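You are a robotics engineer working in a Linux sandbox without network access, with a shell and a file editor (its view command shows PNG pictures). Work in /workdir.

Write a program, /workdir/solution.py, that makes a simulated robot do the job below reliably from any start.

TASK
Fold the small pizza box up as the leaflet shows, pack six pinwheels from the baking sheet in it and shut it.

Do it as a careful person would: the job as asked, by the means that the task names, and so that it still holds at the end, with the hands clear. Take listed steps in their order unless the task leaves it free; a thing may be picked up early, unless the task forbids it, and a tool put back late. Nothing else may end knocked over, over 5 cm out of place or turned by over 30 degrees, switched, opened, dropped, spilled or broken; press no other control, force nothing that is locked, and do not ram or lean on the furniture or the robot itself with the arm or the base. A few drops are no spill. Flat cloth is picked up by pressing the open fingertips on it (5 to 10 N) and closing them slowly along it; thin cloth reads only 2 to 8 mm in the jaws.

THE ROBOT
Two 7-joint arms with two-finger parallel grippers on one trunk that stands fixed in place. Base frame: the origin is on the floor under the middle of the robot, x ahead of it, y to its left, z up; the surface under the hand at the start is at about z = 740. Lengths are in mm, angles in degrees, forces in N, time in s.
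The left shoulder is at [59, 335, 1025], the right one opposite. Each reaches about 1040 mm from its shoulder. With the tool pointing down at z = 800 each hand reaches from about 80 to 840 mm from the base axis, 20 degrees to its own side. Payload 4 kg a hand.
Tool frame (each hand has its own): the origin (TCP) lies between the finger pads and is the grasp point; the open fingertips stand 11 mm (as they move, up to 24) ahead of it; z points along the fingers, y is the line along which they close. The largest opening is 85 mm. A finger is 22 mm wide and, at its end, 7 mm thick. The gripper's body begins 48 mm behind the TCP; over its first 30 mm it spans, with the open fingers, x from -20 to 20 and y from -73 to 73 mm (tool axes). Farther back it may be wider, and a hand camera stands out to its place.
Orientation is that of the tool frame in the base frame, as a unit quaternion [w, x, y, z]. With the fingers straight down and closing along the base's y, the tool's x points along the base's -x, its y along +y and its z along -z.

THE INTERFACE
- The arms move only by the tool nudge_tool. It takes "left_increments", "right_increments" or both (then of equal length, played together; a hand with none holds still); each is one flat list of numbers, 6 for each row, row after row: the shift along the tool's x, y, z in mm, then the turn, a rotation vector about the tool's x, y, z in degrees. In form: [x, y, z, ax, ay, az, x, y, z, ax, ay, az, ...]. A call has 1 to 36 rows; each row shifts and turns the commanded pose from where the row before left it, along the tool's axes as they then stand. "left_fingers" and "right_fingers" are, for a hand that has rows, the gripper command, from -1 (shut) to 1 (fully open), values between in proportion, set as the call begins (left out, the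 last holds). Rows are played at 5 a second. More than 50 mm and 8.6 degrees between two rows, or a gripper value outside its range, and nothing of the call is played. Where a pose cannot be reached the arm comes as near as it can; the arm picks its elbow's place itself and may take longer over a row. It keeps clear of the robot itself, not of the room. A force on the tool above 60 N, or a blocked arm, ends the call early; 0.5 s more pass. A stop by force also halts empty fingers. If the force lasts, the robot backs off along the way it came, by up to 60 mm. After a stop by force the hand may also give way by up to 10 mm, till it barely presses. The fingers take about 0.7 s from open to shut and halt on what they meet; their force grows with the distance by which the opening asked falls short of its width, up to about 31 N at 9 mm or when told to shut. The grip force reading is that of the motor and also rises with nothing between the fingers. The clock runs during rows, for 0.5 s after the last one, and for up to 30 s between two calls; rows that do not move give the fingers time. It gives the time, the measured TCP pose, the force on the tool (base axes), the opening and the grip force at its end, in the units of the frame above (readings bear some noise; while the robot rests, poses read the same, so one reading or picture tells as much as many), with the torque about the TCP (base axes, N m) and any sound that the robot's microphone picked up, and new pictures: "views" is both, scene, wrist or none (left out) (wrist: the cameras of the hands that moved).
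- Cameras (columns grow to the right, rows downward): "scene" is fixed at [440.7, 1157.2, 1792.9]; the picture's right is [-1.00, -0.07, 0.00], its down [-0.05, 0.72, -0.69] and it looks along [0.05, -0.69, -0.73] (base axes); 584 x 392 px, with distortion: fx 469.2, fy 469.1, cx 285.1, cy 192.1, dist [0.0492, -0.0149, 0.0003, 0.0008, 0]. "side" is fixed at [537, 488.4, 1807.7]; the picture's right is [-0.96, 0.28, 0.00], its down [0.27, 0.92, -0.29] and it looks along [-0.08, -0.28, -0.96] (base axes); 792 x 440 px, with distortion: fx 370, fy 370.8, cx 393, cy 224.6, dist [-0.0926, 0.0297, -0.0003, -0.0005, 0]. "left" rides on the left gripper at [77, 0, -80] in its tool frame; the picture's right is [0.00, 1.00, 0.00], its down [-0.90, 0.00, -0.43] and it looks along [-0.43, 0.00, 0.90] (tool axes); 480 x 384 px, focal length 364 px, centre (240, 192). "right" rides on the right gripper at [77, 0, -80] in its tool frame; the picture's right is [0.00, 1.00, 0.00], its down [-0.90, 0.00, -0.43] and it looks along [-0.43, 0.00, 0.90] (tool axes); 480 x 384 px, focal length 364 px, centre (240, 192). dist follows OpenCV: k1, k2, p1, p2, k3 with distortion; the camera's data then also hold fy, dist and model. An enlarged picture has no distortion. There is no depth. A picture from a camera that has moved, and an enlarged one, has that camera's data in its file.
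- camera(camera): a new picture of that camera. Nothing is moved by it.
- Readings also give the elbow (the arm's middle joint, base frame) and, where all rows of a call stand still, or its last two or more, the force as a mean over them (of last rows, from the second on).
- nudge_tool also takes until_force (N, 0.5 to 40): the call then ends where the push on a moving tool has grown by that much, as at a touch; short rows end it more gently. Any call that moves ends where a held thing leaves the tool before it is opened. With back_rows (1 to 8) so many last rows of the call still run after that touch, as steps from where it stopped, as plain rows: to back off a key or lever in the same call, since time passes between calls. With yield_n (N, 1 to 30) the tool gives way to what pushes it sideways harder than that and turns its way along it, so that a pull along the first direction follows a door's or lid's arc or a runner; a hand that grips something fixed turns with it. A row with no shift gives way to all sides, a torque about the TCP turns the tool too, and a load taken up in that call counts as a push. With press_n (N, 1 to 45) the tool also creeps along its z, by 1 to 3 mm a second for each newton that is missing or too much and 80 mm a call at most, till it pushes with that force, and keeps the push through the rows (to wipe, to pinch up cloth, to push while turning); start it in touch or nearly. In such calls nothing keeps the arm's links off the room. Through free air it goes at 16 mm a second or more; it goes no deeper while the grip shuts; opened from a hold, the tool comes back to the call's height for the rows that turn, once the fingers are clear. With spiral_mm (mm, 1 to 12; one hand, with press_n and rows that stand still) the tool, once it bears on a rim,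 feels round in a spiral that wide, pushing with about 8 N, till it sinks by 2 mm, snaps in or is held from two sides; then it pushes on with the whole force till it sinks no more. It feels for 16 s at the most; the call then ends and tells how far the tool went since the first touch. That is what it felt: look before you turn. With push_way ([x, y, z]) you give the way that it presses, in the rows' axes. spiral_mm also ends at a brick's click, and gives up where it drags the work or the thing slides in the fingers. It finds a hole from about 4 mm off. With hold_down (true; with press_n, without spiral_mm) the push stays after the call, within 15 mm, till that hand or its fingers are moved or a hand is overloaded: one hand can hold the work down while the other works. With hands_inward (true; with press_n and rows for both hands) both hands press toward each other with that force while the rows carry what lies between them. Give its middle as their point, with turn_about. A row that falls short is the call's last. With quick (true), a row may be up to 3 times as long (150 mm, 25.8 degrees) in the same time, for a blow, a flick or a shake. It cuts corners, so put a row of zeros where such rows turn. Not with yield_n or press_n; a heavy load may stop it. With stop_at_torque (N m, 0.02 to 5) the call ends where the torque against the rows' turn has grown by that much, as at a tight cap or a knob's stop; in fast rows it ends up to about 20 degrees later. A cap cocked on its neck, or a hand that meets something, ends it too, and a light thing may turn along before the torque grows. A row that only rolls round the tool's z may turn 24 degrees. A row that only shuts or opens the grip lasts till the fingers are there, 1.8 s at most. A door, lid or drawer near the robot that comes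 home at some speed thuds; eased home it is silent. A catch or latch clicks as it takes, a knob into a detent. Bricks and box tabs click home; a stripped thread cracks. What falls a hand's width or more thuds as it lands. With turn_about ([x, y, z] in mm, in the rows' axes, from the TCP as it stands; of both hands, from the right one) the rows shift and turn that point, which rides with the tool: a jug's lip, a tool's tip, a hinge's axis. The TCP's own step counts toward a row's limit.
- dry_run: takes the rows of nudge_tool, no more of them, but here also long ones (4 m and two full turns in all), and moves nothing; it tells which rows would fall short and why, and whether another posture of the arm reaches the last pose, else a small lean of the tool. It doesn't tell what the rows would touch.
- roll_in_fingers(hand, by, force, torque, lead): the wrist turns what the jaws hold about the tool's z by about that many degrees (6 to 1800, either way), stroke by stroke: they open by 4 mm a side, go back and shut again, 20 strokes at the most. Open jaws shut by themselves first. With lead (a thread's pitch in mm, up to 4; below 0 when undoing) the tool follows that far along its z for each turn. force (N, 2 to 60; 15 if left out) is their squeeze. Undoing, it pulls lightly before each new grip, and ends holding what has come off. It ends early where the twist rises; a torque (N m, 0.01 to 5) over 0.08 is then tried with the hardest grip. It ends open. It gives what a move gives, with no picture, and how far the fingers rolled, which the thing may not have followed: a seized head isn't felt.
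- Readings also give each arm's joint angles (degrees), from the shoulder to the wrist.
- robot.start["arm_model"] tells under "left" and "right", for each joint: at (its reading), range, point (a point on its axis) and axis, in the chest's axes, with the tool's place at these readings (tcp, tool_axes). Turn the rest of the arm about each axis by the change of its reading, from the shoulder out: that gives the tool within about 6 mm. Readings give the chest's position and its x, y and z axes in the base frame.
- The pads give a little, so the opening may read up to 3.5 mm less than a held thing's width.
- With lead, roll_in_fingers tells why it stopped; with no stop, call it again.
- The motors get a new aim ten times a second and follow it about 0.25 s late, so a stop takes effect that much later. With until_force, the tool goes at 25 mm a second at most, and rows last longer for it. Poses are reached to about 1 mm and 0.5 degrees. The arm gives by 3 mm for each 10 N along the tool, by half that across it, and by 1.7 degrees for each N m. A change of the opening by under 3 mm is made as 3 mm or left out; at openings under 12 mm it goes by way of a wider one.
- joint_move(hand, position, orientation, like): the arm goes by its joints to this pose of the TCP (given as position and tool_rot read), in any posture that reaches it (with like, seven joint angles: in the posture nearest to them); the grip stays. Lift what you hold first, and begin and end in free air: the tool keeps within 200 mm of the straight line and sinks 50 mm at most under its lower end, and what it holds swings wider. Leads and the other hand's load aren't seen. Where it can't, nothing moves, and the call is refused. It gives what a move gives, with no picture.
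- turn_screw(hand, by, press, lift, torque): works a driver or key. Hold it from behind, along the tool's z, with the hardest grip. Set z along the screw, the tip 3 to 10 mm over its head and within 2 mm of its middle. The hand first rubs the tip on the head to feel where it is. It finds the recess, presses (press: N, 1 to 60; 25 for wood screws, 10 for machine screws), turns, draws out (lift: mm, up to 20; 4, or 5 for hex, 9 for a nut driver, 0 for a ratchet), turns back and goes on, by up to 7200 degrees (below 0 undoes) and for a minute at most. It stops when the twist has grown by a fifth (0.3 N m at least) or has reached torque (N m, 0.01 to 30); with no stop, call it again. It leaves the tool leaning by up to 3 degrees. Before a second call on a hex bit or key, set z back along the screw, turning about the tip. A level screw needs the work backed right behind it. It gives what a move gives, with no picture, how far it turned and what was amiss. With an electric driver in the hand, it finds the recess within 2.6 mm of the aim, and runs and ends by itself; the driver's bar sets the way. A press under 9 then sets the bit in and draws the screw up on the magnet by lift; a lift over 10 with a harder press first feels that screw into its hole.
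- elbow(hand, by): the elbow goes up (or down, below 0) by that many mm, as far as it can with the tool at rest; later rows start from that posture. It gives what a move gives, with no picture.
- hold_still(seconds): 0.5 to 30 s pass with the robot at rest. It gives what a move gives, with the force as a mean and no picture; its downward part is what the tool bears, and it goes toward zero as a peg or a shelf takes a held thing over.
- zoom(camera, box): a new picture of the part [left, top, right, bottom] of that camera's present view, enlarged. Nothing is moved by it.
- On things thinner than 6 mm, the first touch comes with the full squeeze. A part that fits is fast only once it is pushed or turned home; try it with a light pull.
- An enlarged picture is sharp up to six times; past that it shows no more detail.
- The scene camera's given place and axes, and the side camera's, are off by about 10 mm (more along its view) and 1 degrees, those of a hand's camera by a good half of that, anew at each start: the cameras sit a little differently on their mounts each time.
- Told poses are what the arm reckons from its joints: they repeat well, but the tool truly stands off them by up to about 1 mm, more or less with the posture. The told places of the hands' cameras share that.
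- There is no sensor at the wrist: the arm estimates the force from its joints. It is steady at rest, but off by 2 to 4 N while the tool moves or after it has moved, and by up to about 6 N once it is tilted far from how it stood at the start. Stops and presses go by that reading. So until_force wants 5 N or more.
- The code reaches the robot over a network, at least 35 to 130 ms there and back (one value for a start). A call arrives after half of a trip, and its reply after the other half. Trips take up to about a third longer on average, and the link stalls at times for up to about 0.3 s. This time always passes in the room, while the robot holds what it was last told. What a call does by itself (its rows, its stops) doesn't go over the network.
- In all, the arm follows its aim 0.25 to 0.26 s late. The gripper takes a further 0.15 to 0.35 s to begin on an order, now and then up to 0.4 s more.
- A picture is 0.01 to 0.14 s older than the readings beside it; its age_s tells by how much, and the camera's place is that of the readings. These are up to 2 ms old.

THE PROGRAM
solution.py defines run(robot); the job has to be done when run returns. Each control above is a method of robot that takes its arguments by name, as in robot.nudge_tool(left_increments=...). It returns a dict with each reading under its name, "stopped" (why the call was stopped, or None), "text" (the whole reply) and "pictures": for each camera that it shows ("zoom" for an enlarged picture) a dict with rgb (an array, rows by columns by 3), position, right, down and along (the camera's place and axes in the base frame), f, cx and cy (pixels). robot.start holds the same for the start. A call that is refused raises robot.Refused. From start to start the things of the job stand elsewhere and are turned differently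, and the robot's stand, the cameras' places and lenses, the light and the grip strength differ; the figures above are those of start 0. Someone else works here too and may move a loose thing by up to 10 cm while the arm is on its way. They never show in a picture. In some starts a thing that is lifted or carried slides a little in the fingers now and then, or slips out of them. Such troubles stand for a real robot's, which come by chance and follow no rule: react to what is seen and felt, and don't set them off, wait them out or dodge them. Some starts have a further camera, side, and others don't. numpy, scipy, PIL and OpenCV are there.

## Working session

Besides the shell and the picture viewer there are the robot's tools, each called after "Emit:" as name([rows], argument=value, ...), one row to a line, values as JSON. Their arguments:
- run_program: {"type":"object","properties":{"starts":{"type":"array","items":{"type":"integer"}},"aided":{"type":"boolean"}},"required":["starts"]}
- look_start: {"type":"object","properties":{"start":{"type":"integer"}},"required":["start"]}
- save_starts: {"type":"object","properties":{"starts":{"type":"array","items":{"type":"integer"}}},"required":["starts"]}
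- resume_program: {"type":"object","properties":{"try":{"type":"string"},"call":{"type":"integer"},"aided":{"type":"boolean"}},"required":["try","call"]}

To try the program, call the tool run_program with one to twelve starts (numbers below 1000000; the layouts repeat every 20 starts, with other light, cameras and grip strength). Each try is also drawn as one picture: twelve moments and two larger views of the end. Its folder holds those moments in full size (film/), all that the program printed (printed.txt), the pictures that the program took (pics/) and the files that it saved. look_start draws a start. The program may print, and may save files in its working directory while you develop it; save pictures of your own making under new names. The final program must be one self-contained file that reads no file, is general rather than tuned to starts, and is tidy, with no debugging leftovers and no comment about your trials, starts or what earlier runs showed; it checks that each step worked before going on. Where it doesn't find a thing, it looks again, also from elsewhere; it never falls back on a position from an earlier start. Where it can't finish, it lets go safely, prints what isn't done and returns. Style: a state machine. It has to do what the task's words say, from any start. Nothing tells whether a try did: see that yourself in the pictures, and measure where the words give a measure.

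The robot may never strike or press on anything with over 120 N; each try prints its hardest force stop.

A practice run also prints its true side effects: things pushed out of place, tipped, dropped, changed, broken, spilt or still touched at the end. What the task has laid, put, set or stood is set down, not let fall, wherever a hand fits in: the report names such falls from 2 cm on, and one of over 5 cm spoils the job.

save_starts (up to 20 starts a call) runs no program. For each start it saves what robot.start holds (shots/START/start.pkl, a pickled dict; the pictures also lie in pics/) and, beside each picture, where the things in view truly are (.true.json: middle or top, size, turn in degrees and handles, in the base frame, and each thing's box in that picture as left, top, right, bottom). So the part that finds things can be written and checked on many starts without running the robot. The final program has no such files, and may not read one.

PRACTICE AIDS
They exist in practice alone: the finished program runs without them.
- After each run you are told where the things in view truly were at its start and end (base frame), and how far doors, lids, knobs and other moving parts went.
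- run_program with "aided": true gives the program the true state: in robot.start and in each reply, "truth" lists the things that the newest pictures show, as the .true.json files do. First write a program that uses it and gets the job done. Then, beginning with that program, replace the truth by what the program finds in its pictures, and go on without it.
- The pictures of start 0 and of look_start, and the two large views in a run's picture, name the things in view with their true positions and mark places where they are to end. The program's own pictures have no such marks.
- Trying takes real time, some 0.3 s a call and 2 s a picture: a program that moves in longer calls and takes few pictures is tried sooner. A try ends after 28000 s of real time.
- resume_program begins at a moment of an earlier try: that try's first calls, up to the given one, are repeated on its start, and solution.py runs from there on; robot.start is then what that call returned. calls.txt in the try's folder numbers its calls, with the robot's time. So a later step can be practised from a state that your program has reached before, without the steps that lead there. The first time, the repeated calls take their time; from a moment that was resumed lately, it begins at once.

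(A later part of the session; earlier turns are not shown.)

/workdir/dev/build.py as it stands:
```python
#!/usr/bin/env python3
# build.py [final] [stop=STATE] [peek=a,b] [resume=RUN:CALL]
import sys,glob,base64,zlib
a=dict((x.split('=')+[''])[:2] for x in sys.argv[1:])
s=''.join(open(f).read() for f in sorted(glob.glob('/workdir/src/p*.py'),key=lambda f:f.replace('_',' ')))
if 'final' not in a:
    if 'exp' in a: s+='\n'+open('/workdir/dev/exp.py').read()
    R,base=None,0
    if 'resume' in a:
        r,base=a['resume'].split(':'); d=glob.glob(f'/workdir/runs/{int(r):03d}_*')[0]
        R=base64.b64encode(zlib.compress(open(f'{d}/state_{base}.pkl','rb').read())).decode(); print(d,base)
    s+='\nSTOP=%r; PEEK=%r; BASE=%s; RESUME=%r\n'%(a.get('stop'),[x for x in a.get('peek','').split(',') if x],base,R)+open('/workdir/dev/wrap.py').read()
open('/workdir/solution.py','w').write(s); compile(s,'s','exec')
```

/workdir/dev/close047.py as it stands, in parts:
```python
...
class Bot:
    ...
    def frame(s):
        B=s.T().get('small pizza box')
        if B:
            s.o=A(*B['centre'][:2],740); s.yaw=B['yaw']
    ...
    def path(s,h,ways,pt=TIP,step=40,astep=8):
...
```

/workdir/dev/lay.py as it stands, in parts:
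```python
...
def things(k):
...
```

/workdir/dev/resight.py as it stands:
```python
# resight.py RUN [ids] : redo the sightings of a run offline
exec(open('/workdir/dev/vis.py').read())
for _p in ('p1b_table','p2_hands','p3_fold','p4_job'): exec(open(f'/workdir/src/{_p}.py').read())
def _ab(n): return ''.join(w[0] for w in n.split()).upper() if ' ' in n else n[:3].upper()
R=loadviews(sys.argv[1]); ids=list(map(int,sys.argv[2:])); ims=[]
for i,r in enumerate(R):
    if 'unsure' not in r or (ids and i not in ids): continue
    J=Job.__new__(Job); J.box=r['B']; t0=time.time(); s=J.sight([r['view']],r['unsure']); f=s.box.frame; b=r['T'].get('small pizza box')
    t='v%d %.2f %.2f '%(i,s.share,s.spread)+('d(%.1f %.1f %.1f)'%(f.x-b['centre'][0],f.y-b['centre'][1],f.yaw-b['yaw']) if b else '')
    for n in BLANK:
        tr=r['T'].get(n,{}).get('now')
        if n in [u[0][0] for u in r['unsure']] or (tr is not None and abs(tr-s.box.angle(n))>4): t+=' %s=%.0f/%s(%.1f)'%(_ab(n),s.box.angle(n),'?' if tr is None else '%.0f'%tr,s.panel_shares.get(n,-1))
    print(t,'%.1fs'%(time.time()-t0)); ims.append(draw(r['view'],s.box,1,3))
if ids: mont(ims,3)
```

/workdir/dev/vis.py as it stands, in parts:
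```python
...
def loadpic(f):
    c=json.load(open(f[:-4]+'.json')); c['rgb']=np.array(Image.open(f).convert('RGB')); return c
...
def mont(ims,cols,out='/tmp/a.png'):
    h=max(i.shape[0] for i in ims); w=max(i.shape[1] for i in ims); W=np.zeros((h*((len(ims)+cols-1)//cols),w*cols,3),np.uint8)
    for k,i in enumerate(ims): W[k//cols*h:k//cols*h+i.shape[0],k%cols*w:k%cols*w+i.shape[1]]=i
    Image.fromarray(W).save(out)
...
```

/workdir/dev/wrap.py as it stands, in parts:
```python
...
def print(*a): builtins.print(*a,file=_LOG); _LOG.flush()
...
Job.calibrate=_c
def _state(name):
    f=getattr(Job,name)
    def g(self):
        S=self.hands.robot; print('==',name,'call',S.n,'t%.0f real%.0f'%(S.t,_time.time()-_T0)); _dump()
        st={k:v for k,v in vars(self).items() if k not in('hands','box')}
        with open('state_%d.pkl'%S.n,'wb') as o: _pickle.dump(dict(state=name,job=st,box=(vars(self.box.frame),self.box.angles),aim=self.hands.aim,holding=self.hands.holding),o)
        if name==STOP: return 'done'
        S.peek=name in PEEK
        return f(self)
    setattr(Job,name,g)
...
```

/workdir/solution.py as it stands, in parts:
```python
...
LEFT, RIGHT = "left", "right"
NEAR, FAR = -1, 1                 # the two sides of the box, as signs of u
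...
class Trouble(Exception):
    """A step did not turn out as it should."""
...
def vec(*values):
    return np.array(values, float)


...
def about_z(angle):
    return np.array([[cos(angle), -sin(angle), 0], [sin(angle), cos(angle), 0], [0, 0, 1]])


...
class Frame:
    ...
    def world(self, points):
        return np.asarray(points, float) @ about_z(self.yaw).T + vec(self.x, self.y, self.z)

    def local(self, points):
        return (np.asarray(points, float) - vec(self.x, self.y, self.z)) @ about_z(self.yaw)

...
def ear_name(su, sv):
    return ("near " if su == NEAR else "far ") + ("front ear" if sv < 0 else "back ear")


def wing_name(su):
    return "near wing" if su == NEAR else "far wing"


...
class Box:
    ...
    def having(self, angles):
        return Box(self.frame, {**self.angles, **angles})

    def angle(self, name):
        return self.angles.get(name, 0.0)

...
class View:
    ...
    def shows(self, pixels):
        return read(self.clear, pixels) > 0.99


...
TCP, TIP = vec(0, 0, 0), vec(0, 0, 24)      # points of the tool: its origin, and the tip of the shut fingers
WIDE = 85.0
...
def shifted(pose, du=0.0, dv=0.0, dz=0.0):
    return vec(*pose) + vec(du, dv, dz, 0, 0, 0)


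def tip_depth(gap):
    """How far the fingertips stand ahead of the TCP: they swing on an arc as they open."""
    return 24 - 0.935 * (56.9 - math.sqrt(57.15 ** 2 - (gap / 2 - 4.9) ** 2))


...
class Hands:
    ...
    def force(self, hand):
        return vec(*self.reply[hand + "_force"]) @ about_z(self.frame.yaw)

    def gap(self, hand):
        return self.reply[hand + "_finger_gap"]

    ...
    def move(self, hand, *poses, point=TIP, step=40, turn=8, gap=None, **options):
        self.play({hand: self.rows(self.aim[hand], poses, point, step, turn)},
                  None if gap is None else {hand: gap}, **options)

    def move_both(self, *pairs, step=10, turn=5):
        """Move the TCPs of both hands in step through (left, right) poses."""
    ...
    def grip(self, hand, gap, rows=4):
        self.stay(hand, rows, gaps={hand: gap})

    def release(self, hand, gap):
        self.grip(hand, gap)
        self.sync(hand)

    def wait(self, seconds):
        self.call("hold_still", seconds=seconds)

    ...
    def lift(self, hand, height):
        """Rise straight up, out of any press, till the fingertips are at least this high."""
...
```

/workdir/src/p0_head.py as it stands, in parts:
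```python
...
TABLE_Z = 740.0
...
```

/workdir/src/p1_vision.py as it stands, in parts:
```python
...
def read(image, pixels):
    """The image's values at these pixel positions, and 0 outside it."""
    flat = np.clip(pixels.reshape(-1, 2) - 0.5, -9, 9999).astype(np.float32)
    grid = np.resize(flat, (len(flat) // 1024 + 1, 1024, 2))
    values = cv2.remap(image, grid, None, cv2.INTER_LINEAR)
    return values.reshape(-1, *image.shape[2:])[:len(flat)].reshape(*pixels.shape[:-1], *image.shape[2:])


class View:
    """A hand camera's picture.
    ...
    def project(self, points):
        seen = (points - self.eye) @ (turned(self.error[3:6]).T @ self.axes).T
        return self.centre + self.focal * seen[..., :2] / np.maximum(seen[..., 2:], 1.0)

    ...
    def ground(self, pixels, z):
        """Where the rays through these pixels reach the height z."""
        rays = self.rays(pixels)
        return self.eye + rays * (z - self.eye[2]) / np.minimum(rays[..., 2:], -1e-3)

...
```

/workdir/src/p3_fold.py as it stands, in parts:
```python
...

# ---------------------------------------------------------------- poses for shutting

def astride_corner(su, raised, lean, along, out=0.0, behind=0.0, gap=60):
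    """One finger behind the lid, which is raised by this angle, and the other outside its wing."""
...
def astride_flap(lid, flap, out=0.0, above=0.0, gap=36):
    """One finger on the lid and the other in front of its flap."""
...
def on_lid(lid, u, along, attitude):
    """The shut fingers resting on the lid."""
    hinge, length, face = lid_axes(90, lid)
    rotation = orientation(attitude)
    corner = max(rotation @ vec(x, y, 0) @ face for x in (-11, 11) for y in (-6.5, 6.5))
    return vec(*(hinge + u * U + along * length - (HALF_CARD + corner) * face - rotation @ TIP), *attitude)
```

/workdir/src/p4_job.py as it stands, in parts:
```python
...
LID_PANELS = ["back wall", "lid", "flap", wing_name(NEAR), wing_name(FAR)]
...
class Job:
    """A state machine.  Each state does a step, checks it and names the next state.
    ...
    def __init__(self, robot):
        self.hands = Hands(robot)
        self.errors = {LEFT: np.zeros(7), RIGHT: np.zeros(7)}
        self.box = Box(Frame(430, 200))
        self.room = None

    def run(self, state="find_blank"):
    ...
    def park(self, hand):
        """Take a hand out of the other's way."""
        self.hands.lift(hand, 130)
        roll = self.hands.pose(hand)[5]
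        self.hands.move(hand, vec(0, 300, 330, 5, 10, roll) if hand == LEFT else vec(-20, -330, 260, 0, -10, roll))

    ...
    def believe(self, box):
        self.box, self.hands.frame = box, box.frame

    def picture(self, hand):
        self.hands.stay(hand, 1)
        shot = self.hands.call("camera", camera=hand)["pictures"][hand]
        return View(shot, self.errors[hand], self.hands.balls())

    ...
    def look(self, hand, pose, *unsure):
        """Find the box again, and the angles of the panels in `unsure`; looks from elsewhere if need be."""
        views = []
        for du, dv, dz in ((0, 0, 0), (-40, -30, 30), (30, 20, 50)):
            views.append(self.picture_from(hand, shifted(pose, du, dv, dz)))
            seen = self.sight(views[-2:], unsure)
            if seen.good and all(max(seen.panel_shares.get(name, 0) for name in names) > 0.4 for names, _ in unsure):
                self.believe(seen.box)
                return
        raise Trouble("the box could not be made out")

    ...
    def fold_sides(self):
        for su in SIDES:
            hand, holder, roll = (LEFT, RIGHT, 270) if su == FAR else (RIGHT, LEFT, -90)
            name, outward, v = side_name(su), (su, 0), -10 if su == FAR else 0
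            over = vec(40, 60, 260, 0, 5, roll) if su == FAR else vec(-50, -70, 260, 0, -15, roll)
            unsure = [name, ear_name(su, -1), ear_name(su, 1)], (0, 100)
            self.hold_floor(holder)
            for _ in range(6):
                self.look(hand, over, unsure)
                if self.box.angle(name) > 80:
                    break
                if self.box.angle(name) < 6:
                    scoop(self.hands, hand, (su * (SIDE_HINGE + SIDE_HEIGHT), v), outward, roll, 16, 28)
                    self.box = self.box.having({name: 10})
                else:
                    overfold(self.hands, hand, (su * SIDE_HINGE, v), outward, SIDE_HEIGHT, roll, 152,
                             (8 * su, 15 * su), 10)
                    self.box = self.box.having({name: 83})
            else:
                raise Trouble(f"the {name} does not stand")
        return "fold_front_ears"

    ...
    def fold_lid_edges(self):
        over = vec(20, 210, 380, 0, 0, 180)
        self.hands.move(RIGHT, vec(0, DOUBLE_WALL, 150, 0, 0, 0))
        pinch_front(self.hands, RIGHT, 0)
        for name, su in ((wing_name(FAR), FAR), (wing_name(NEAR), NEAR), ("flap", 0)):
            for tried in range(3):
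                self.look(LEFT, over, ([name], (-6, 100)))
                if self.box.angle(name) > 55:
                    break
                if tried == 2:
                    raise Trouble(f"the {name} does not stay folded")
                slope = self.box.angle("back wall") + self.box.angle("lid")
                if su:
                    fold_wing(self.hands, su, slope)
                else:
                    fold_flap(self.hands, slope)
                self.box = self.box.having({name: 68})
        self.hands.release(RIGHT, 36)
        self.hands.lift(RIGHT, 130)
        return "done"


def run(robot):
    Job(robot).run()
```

```bash
cd /workdir; cat > src/p1c_food.py <<'E'


# ---------------------------------------------------------------- seeing the pinwheels

PINWHEEL_HEIGHT, PINWHEEL_RADIUS = 23.0, 22.5
SHEET_FLOOR, BOX_FLOOR = 4.0, 3.0


def find_pinwheels(view):
    """The middles of the pinwheels in the picture: round, orange and with a red spiral."""
    step, half, z = 1.5, 200, TABLE_Z + SHEET_FLOOR + PINWHEEL_HEIGHT / 2
    offsets = step * (np.indices((2 * half, 2 * half)).transpose(1, 2, 0) - half)
    grid = view.ground(view.centre, z) + np.dstack([offsets, np.zeros(offsets.shape[:2])])
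    red, green, blue = np.moveaxis(read(view.rgb, view.project(grid)), -1, 0)
    dough = (red > 1.7 * blue + 4) & (red > 1.15 * green)
    dough = cv2.morphologyEx(dough.astype(np.uint8), cv2.MORPH_CLOSE, np.ones((3, 3)))
    depth = step * cv2.distanceTransform(dough, cv2.DIST_L2, 5)
    found = []
    while depth.max() > 0.7 * PINWHEEL_RADIUS:
        peak = np.unravel_index(depth.argmax(), depth.shape)
        middle, radius = grid[peak], depth[peak]
        for _ in range(3):
            apart = np.linalg.norm(grid - middle, axis=2)
            middle = grid[(apart < PINWHEEL_RADIUS + 5) & (dough > 0)].mean(axis=0)
        depth[np.linalg.norm(grid - grid[peak], axis=2) < 1.5 * radius] = 0
        top = apart < 14
        spiral = np.std(green[top] / (red[top] + 1))
        around = dough[abs(apart - PINWHEEL_RADIUS - 8) < 1].mean()
        found.append((middle, radius, spiral, around, np.mean(green[top] / (red[top] + 1)), np.mean(blue[top] / (red[top] + 1))))
    return found
E
cat > /tmp/t.py <<'E'
exec(open('/workdir/dev/vis.py').read()); exec(open('/workdir/src/p1c_food.py').read())
sys.path.insert(0,'dev'); from lay import things
G=[];B=[];ims=[]
for k in range(20):
    T,P=things(k); c=np.array([p['centre'] for p in P])
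    for h in('left','right'):
        v=View(loadpic(f'shots/{k}/pics/000_{h}.png'),np.zeros(7),[]); F=find_pinwheels(v)
        px=v.project(c); vis=((px>25)&(px<(455,250))).all(1)
        hit=np.zeros(6,bool)
        for m,*f in F:
            d=np.linalg.norm(c-m,axis=1); (G if d.min()<20 else B).append((k,d.min(),*f)); hit[d.argmin()]|=d.min()<20
        if (vis&~hit).any(): print('missed',k,h,px[vis&~hit].round())
        if h=='right' and k<12: ims.append(cv2.resize(v.rgb.clip(0,255).astype(np.uint8),None,fx=.7,fy=.7))
G,B=np.array(G),np.array(B); np.set_printoptions(precision=3,suppress=True,linewidth=150)
print(len(G),np.percentile(G,[0,5,50,95,100],axis=0)); print(len(B)); print(B[(B[:,2]<30)&(B[:,4]<.6)])
mont(ims,4)
E
python3 /tmp/t.py
```

```text
92 [[ 0.     0.515 15.886  0.039  0.     0.526  0.289]
 [ 0.     2.2   16.985  0.064  0.     0.542  0.304]
 [ 9.     6.323 22.772  0.083  0.     0.589  0.363]
 [18.    16.26  25.627  0.101  0.203  0.684  0.433]
 [19.    19.642 26.363  0.111  0.318  0.707  0.47 ]]
146
[[  0.    278.384  26.067   0.007   0.491   0.644   0.388]
 [  0.    195.309  22.5     0.021   0.506   0.607   0.34 ]
 [  0.    211.42   22.5     0.011   0.565   0.594   0.335]
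 [  0.    320.521  19.5     0.015   0.562   0.618   0.434]
 [  1.    460.106  24.567   0.005   0.265   0.619   0.357]
 [  1.    443.998  16.5     0.016   0.421   0.621   0.353]
 [  2.    289.75   19.5     0.008   0.58    0.624   0.43 ]
 [  2.    311.987  16.5     0.011   0.569   0.596   0.375]
 [  3.    339.737  23.391   0.021   0.509   0.659   0.37 ]
 [  3.    413.627  22.5     0.014   0.432   0.663   0.411]
 [  3.    304.969  18.      0.011   0.494   0.64    0.36 ]
 [  4.    415.586  26.977   0.006   0.561   0.649   0.399]
 [  4.    369.424  20.977   0.011   0.497   0.636   0.384]
 [  4.    378.426  19.477   0.008   0.497   0.629   0.368]
 [  5.    313.743  29.658   0.006   0.574   0.631   0.361]
 [  5.    258.442  21.      0.015   0.45    0.625   0.386]
 [  5.    292.698  19.772   0.02    0.443   0.633   0.362]
 [  7.    486.052  23.067   0.008   0.347   0.593   0.355]
 [  7.    429.272  17.995   0.007   0.415   0.606   0.364]
 [  7.    456.47   16.181   0.009   0.401   0.593   0.352]
 [  8.    362.27   20.977   0.009   0.506   0.579   0.379]
 [  8.    303.146  16.5     0.009   0.558   0.567   0.36 ]
 [  8.    322.929  16.5     0.01    0.476   0.566   0.354]
 [  8.    406.041  16.181   0.009   0.399   0.575   0.393]
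 [  9.    499.836  19.5     0.013   0.457   0.574   0.38 ]
 [ 10.    388.551  25.5     0.009   0.461   0.674   0.408]
 [ 10.    265.458  24.      0.008   0.56    0.662   0.388]
 [ 11.    497.238  28.5     0.011   0.523   0.539   0.339]
 [ 13.    220.875  19.5     0.01    0.556   0.588   0.412]
 [ 13.    357.552  17.681   0.009   0.488   0.577   0.377]
 [ 13.    305.835  16.5     0.035   0.417   0.579   0.372]
 [ 13.    324.487  16.5     0.043   0.363   0.585   0.373]
 [ 13.    414.175  16.186   0.008   0.415   0.578   0.397]
 [ 14.    204.068  23.067   0.01    0.542   0.6     0.379]
 [ 14.    255.312  20.681   0.008   0.465   0.596   0.402]
 [ 14.    195.963  18.      0.008   0.394   0.608   0.368]
 [ 15.    346.562  17.381   0.02    0.155   0.588   0.392]
 [ 17.    222.117  23.091   0.009   0.538   0.671   0.467]
 [ 18.    366.555  22.477   0.005   0.529   0.581   0.378]
 [ 18.    211.686  18.886   0.019   0.572   0.608   0.448]
 [ 19.    387.059  24.295   0.009   0.509   0.673   0.397]
 [ 19.    242.642  19.5     0.014   0.465   0.674   0.407]]
```

View /tmp/a.png

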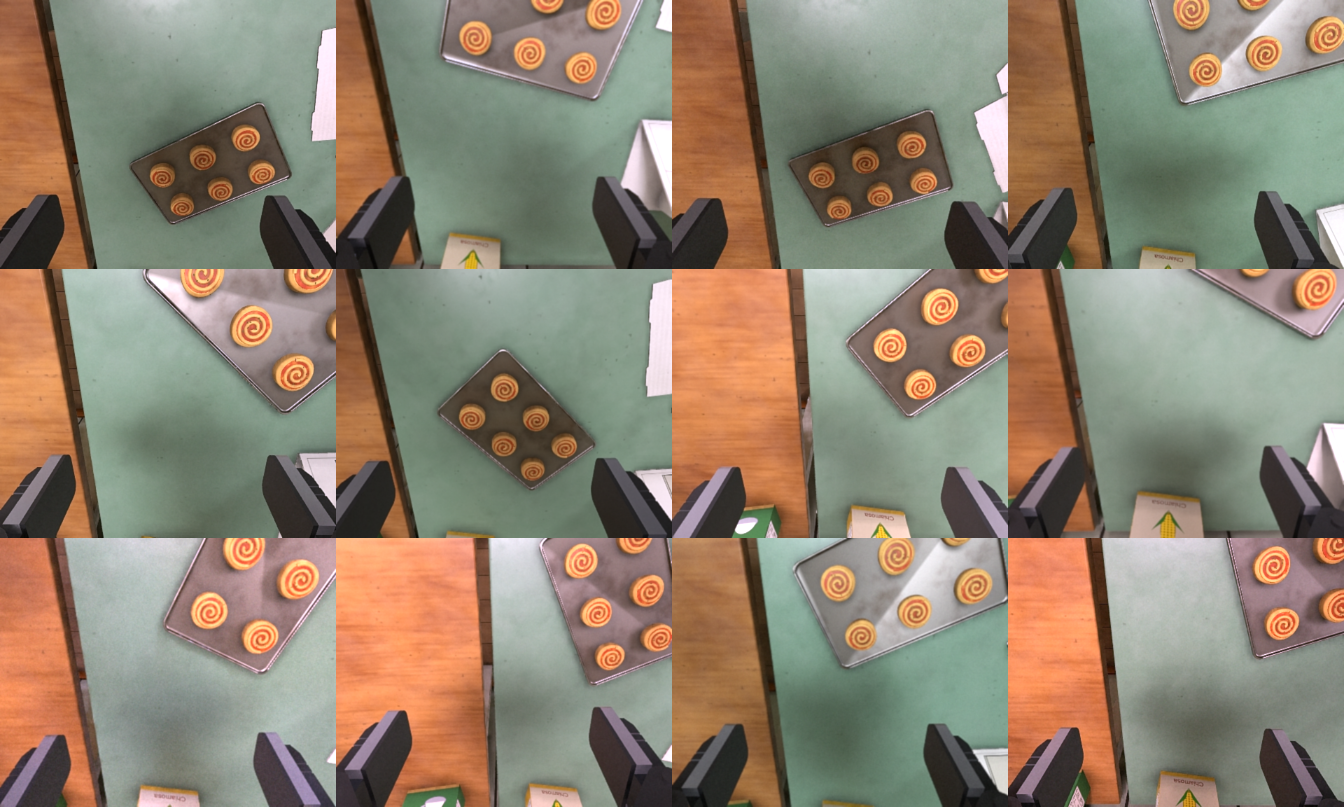

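```bash
cd /workdir; python3 - <<'E'
s=open('src/p1c_food.py').read()
i=s.index("        top = apart < 14")
s=s[:i]+'''        top, rim = apart < 14, abs(apart - PINWHEEL_RADIUS - 8) < 1
        if (radius < 1.35 * PINWHEEL_RADIUS and np.std(green[top] / (red[top] + 1)) > 0.048
                and dough[rim].mean() < 0.45 and view.shows(view.project(grid[top])).all()):
            found.append(middle)
    return found
'''
open('src/p1c_food.py','w').write(s)

s=open('src/p3_fold.py').read()
s=s.replace("# ---------------------------------------------------------------- poses for shutting","""# ---------------------------------------------------------------- packing

SPOTS = [vec(u, v) for v in (38, -30) for u in (55, 0, -55)]
GRASP_Z, HOVER_Z, OVER_WALL_Z = 32.0, 85.0, 92.0          # heights of the TCP
GENTLE_GAP = 42.3


def reaching_lean(frame, *points):
    \"\"\"The lean toward the robot with which the right hand reaches all these points.\"\"\"
    farthest = max(np.linalg.norm(frame.world((*point[:2], 0))[:2] - vec(59, -335)) for point in points)
    return -float(np.clip((farthest - 650) / 3.5, 0, 20))


def free_roll(middle, others):
    \"\"\"The roll at which the fingers fit best between other pinwheels and the box's walls.\"\"\"
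    def room(roll):
        fingers = [middle[:2] + (about_z(roll) @ vec(x, y, 0))[:2] for x in (-11, 11) for y in (-38, 38)]
        return min(8, *[np.linalg.norm(f - other[:2]) - PINWHEEL_RADIUS for f in fingers for other in others],
                   *[abs(abs(f).max() - 98) - 12 for f in fingers])

    return max((0, -30, -60, -90, -120, -150), key=room)


# ---------------------------------------------------------------- shutting""")
s+='''

def raise_lid(hands, slope):
    """Reach under the open lid with the left hand and stand it up."""
    start = astride_corner(FAR, slope, (0, 55), 250, 30, 32)
    hands.move(LEFT, vec(100, 330, 300, 0, 20, 200), vec(*start[:2], 260, *start[3:]), start, point=TCP, gap=60)
    hands.move(LEFT, astride_corner(FAR, slope, (0, 55), 158, 30, 32), point=TCP, step=20)
    hands.move(LEFT, *[astride_corner(FAR, a, (8 * (a - 30) / 70, min(55, 81.6 - 0.72 * a)), 158, 22)
                       for a in np.linspace(slope + 1, 94, 17)], point=TCP, step=15)


def guide_wings(hands):
    """With a hand on each corner of the standing lid, press the wings in and lead them inside the sides."""
    def both(raised, out=0.0):
        k = np.clip((raised - 102) / 40, 0, 1)
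        return (astride_corner(FAR, raised, (8, 8 - 8 * k), 158 - 30 * k, out),
                astride_corner(NEAR, raised, (-8, -14 - 10 * k), 158 - 30 * k, out))

    hands.move(RIGHT, vec(-150, 60, 330, -8, -14, -55), astride_corner(NEAR, 94, (-8, -14), 250, 25, 12),
               point=TCP, gap=60)
    hands.move(RIGHT, astride_corner(NEAR, 94, (-8, -14), 158, 25, 12), point=TCP, step=20)
    hands.move_both(both(94, 22), both(94), step=5)
    hands.move_both(*map(both, range(96, 151, 3)), both(150, 12))


def keep_lid_down(hands):
    """Change the left hand's grip for one fingertip on the lid, then take the right hand off."""
    pose = on_lid(66, 40, 75, (8, 12, 270))
    hands.move(LEFT, shifted(hands.pose(LEFT), 5, 20, 60))
    hands.move(LEFT, shifted(pose, 0, 15, 50), shifted(pose, 0, 5, 10), point=TCP, gap=0)
    hands.move(LEFT, pose, point=TCP, step=3)
    hands.move(RIGHT, shifted(hands.pose(RIGHT), -5, 10, 70))


def take_flap(hands):
    """Set the right hand astride the lid's front edge, and the left behind the box so that it cannot slide."""
    start = astride_flap(62, 104, 12, 8)
    hands.move(RIGHT, shifted(start, 0, -10, 30), start, point=TCP, step=15, gap=36)
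    hands.move(RIGHT, astride_flap(66, 104, 10), astride_flap(70, 104, 8), point=TCP, step=5)
    hands.move(LEFT, shifted(hands.pose(LEFT), 0, 20, 40), vec(0, 130, 100, 0, 0, 270))
    hands.move(LEFT, vec(0, 130, 30, 0, 0, 270), vec(0, 115, 30, 0, 0, 270),
               point=vec(0, 0, tip_depth(70)), step=20, gap=70)


def tuck_flap(hands):
    """Bend the flap in and lower the lid, so that the flap goes down behind the front wall."""
    hands.move(RIGHT, astride_flap(70, 106, -6), point=TCP, step=3)
    for lid in (74, 78, 80, 82):
        hands.move(RIGHT, astride_flap(lid, 139 - lid / 2, -6), point=TCP, step=3)
        if hands.force(RIGHT)[2] > 14:
            raise Trouble("the flap stands on the front wall")
    hands.move(RIGHT, astride_flap(83, 95, 2), point=TCP, step=3)
    hands.move(RIGHT, astride_flap(83, 95, 2, 25), point=TCP, step=6)


def press_lid(hands):
    hands.move(RIGHT, vec(0, -60, 110, 0, 0, 0), gap=0)
    for lid in (80, 86, 88, 90, 91, 92):
        hands.move(RIGHT, on_lid(lid, 0, 165, (0, 0, 0)), point=TCP, step=4)
        if hands.force(RIGHT)[2] > 12:
            break
    hands.wait(8)
    hands.lift(RIGHT, 130)
'''
open('src/p3_fold.py','w').write(s)

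s=open('src/p4_job.py').read()
s=s.replace("over = vec(40, 60, 260, 0, 5, roll) if su == FAR else vec(-50, -70, 260, 0, -15, roll)","over = vec(0, 60, 260, 0, 5, roll) if su == FAR else vec(0, -70, 260, 0, -15, roll)")
s=s.replace("self.box = self.box.having({name: 83})","self.box = self.box.having({name: 84, ear_name(su, -1): -4, ear_name(su, 1): -4})")
s=s.replace('''        self.hands.lift(RIGHT, 130)
        return "done"
''','''        self.hands.lift(RIGHT, 130)
        return "pack"

    def watch_tray(self):
        """Look into the box from behind; gives the pinwheels in and around it."""
        view = self.look(LEFT, vec(0, 190, 310, 0, 12, 270))
        return [self.box.frame.local(middle) for middle in find_pinwheels(view)]

    def pinwheels_from(self, pose, gap=WIDE):
        self.hands.move(RIGHT, pose, gap=gap)
        return [self.box.frame.local(middle) for middle in find_pinwheels(self.picture(RIGHT))]

    def loose_pinwheels(self):
        """Seek pinwheels outside the box: first where the last ones were, then all around."""
        places = [(460, -220), (600, -220), (460, -380), (600, -380), (360, -100), (560, -60), (360, -300)]
        for x, y in [self.sheet, *places] if self.sheet else places:
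            u, v, _ = self.box.frame.local((x, y, 0))
            self.hands.lift(RIGHT, 130)
            seen = self.pinwheels_from(vec(u - 40, v, 270, 0, 0, 0))
            loose = [middle for middle in seen if abs(middle[:2]).max() > 100]
            if loose:
                self.sheet = tuple(self.box.frame.world(np.mean(loose, axis=0))[:2])
                return loose
        return []

    def pick(self, middle, spot):
        """Take the pinwheel that was seen at `middle`; tells whether it is in the fingers."""
        hands, lean, roll = self.hands, reaching_lean(self.box.frame, middle, spot), 0
        for _ in range(4):
            over = vec(*middle[:2], HOVER_Z, lean, 0, roll)
            hands.move(RIGHT, shifted(over, dz=0 if middle[1] < -170 else 30), point=TCP, gap=62)
            seen = [self.box.frame.local(each) for each in find_pinwheels(self.picture(RIGHT))]
            if not seen:
                return False
            aimed, (middle, *others) = middle, sorted(seen, key=lambda each: np.linalg.norm(each - middle))
            if np.linalg.norm(middle - aimed) < 12 and roll == free_roll(middle, others):
                break
            roll = free_roll(middle, others)
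        else:
            return False
        grasp = vec(*middle[:2], GRASP_Z, lean, 0, roll)
        hands.move(RIGHT, shifted(grasp, dz=30), grasp, point=TCP, step=15)
        hands.grip(RIGHT, 50, 2)
        hands.grip(RIGHT, GENTLE_GAP)
        hands.move(RIGHT, shifted(grasp, dz=32), point=TCP, step=10)
        return self.holds_pinwheel()

    def holds_pinwheel(self):
        return self.hands.gap(RIGHT) > GENTLE_GAP + 0.4

    def put(self, spot):
        """Carry the pinwheel over the front wall and set it down on its spot."""
        hands = self.hands
        u, v, z, lean, _, _ = pose = hands.pose(RIGHT, TCP)
        way = [vec(spot[0], -150, z, lean, 0, 0)] if v < -150 else [pose]
        hands.move(RIGHT, *way, vec(*way[0][:2], OVER_WALL_Z, *way[0][3:]), vec(*spot, OVER_WALL_Z, lean, 0, 0),
                   point=TCP, step=25)
        self.watch_tray()
        if self.holds_pinwheel():
            down = vec(*spot, GRASP_Z - SHEET_FLOOR + BOX_FLOOR - 0.3, lean, 0, 0)
            hands.move(RIGHT, shifted(down, dz=60), shifted(down, dz=10), point=TCP, step=15)
            hands.move(RIGHT, down, point=TCP, step=4)
            hands.release(RIGHT, 53)

    def pack(self):
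        for _ in range(12):
            loose = self.loose_pinwheels() if not self.all_packed else []
            around = self.watch_tray()
            placed = [m for m in around if any(np.linalg.norm(m[:2] - spot) < 12 for spot in SPOTS)]
            if len(placed) >= len(SPOTS):
                return "shut_wings"
            astray = [m for m in around if abs(m[:2]).max() < 100 and not any(m is other for other in placed)]
            free = [spot for spot in SPOTS if all(np.linalg.norm(m[:2] - spot) > 12 for m in placed)]
            if not astray and not loose:
                self.all_packed = False
                continue
            middle = max(astray or loose, key=lambda m: m[1])
            if self.pick(middle, free[0]):
                self.put(free[0])
                self.all_packed = len(free) == 1
            self.hands.lift(RIGHT, 130)
            if self.all_packed:
                self.park(RIGHT)
        raise Trouble("not all six pinwheels are in the box")

    def shut_wings(self):
        hands = self.hands
        hands.move(RIGHT, vec(-150, -80, 280, -8, -14, -55), point=TCP, gap=60)
        self.look(LEFT, vec(20, 150, 380, 0, 0, 180), (LID_PANELS, (0, 60)))
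        raise_lid(hands, self.box.angle("back wall") + self.box.angle("lid"))
        guide_wings(hands)
        keep_lid_down(hands)
        self.box = self.box.having({"back wall": 89, "lid": 66, wing_name(NEAR): 95, wing_name(FAR): 95})
        self.look(RIGHT, vec(0, -160, 230, 0, -15, -90), (LID_PANELS[1:], (40, 80)))
        return "shut_flap"

    def shut_flap(self):
        hands = self.hands
        hands.move(RIGHT, vec(0, -110, 190, 0, -15, 0))
        take_flap(hands)
        tuck_flap(hands)
        press_lid(hands)
        hands.move(LEFT, vec(0, 140, 40, 0, 0, 270), vec(0, 160, 200, 0, 0, 270))
        self.box = self.box.having({"back wall": 90, "lid": 89, "flap": 92})
        return "check"

    def check(self):
        self.park(LEFT)
        self.hands.wait(5)
        self.look(RIGHT, vec(0, -160, 230, 0, -15, -90), (LID_PANELS[1:], (40, 92)))
        self.look(RIGHT, vec(0, -40, 250, 0, -10, 0), (LID_PANELS[1:], (40, 92)))
        self.park(RIGHT)
        return "done"
''')
s=s.replace('''                self.believe(seen.box)
                return
''','''                self.believe(seen.box)
                return views[-1]
''')
s=s.replace("        self.room = None\n","        self.room, self.sheet, self.all_packed = None, None, False\n")
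open('src/p4_job.py','w').write(s)
s=open('dev/wrap.py').read()
s=s.replace("def _state(name):","""_fp=find_pinwheels
def find_pinwheels(view):
    r=_fp(view); P=JOB.hands.robot.P
    print('  pw v%d'%view.id,len(r),' '.join('%.0f'%min(np.linalg.norm(m[:2]-p['centre'][:2]) for p in P) for m in r) if P else ''); return r
_hp=Job.holds_pinwheel
def _h(self): print('  gap %.1f f%.1f'%(self.hands.gap(RIGHT),self.hands.reply['right_finger_force'])); return _hp(self)
Job.holds_pinwheel=_h
def _state(name):""")
open('dev/wrap.py','w').write(s)
s=open('dev/resight.py').read().replace("('p1b_table',","('p1b_table','p1c_food',"); open('dev/resight.py','w').write(s)
E
ls src; dev/build.py; grep -n "^# ------" solution.py
```

```text
p0_head.py
p1_vision.py
p1b_table.py
p1c_food.py
p2_hands.py
p3_fold.py
p4_job.py
26:# ---------------------------------------------------------------- geometry
83:# ---------------------------------------------------------------- the blank
198:# ---------------------------------------------------------------- seeing the box
465:# ---------------------------------------------------------------- seeing the table
526:# ---------------------------------------------------------------- seeing the pinwheels
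556:# ---------------------------------------------------------------- moving the hands
779:# ---------------------------------------------------------------- placing the blank
808:# ---------------------------------------------------------------- folding strokes
1019:# ---------------------------------------------------------------- packing
1042:# ---------------------------------------------------------------- shutting
1140:# ---------------------------------------------------------------- the job
```

Emit:
run_program(starts=[7], aided=true)

```text
start 7: the program ran to its end; ended at 1709 s after 1159 calls; force stops 0; side effects: none; picture: runs/051_start7/film.png
truly, at the start (base frame, mm): small pizza box middle [453.0, 176.0, 741.0], turned 0.0 degrees; pinwheel middle [374.0, -187.0, 755.0], turned 144.0 degrees; small pizza box inside top [453.0, 178.0, 743.0], turned 0.0 degrees; pinwheel middle [408.0, -294.0, 755.0], turned 133.0 degrees; pinwheel middle [480.0, -151.0, 755.0], turned -162.0 degrees; pinwheel middle [444.0, -222.0, 755.0], turned -23.0 degrees; pinwheel middle [338.0, -259.0, 755.0], turned -109.0 degrees; pinwheel middle [410.0, -116.0, 755.0], turned -106.0 degrees; small pizza box right front ear middle [574.0, 48.0, 741.0], turned to -0.0 degrees (shut 90.0, open 0.0); small pizza box right side middle [575.0, 176.0, 741.0], turned to 0.0 degrees (shut 90.0, open 0.0); small pizza box front wall middle [453.0, 50.0, 741.0], turned to -0.0 degrees (shut 90.0, open 0.0); small pizza box wall top middle [452.0, 22.0, 741.0], turned to -0.0 degrees (shut 90.0, open 0.0); small pizza box inner wall middle [452.0, -5.0, 741.0], turned to 0.0 degrees (shut 90.0, open 0.0); pizza box leaflet middle [775.0, 113.0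, 873.0], turned -94.0 degrees; baking sheet middle [409.0, -205.0, 744.0], turned 153.0 degrees; box of yellow cornmeal middle [835.0, -330.0, 825.0], turned -100.0 degrees
truly, at the end (base frame, mm): small pizza box middle [444.0, 126.0, 741.0], turned 0.0 degrees; pinwheel middle [498.0, 164.0, 754.0], turned -106.0 degrees; small pizza box inside top [444.0, 128.0, 743.0], turned 0.0 degrees; pinwheel middle [408.0, -298.0, 755.0], turned 132.0 degrees; pinwheel middle [477.0, -124.0, 755.0], turned -155.0 degrees; pinwheel middle [445.0, -227.0, 755.0], turned -23.0 degrees; pinwheel middle [339.0, -262.0, 755.0], turned -110.0 degrees; pinwheel middle [375.0, -191.0, 755.0], turned 143.0 degrees; small pizza box lid flap middle [447.0, 457.0, 844.0], turned to 65.6 degrees (shut 90.0, open 0.0); small pizza box lid middle [446.0, 364.0, 792.0], turned to -1.6 degrees (shut 90.0, open 0.0); small pizza box right lid wing middle [546.0, 361.0, 810.0], turned to 65.4 degrees (shut 90.0, open 0.0); small pizza box left lid wing middle [345.0, 363.0, 809.0], turned to 60.6 degrees (shut 90.0, open 0.0); small pizza box wall top middle [443.0, 27.0, 791.0], turned to 80.7 degrees (shut 90.0, open 0.0); small pizza box front wall middle [443.0, 24.0, 766.0], turned to 89.5 degrees (shut 90.0, open 0.0); small pizza box right front ear middle [511.0, 27.0, 767.0], turned to 89.6 degrees (shut 90.0, open 0.0); small pizza box inner wall middle [444.0, 31.0, 768.0], turned to 98.3 degrees (shut 90.0, open 0.0)
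truly, parts that move: small pizza box right front ear turns from 90 (shut) to 0 (open) degrees: -0 at the start, -11.9 to 136.2 on the way, 89.6 at the end; small pizza box right side turns from 90 (shut) to 0 (open) degrees: 0 at the start, 0 to 140.2 on the way, 88.9 at the end; small pizza box front wall turns from 90 (shut) to 0 (open) degrees: -0 at the start, -0.1 to 93.9 on the way, 89.5 at the end; small pizza box wall top turns from 90 (shut) to 0 (open) degrees: -0 at the start, -0 to 100.3 on the way, 80.7 at the end; small pizza box inner wall turns from 90 (shut) to 0 (open) degrees: 0 at the start, -0.2 to 110.9 on the way, 98.3 at the end; small pizza box right back ear turns from 90 (shut) to 0 (open) degrees: 0 at the start, -11.9 to 148.1 on the way, 85.9 at the end; small pizza box left front ear turns from 90 (shut) to 0 (open) degrees: -0 at the start, -19.1 to 135.8 on the way, 89.6 at the end; small pizza box back wall turns from 90 (shut) to 0 (open) degrees: -0 at the start, -0 to 86.5 on the way, 21.3 at the end
```

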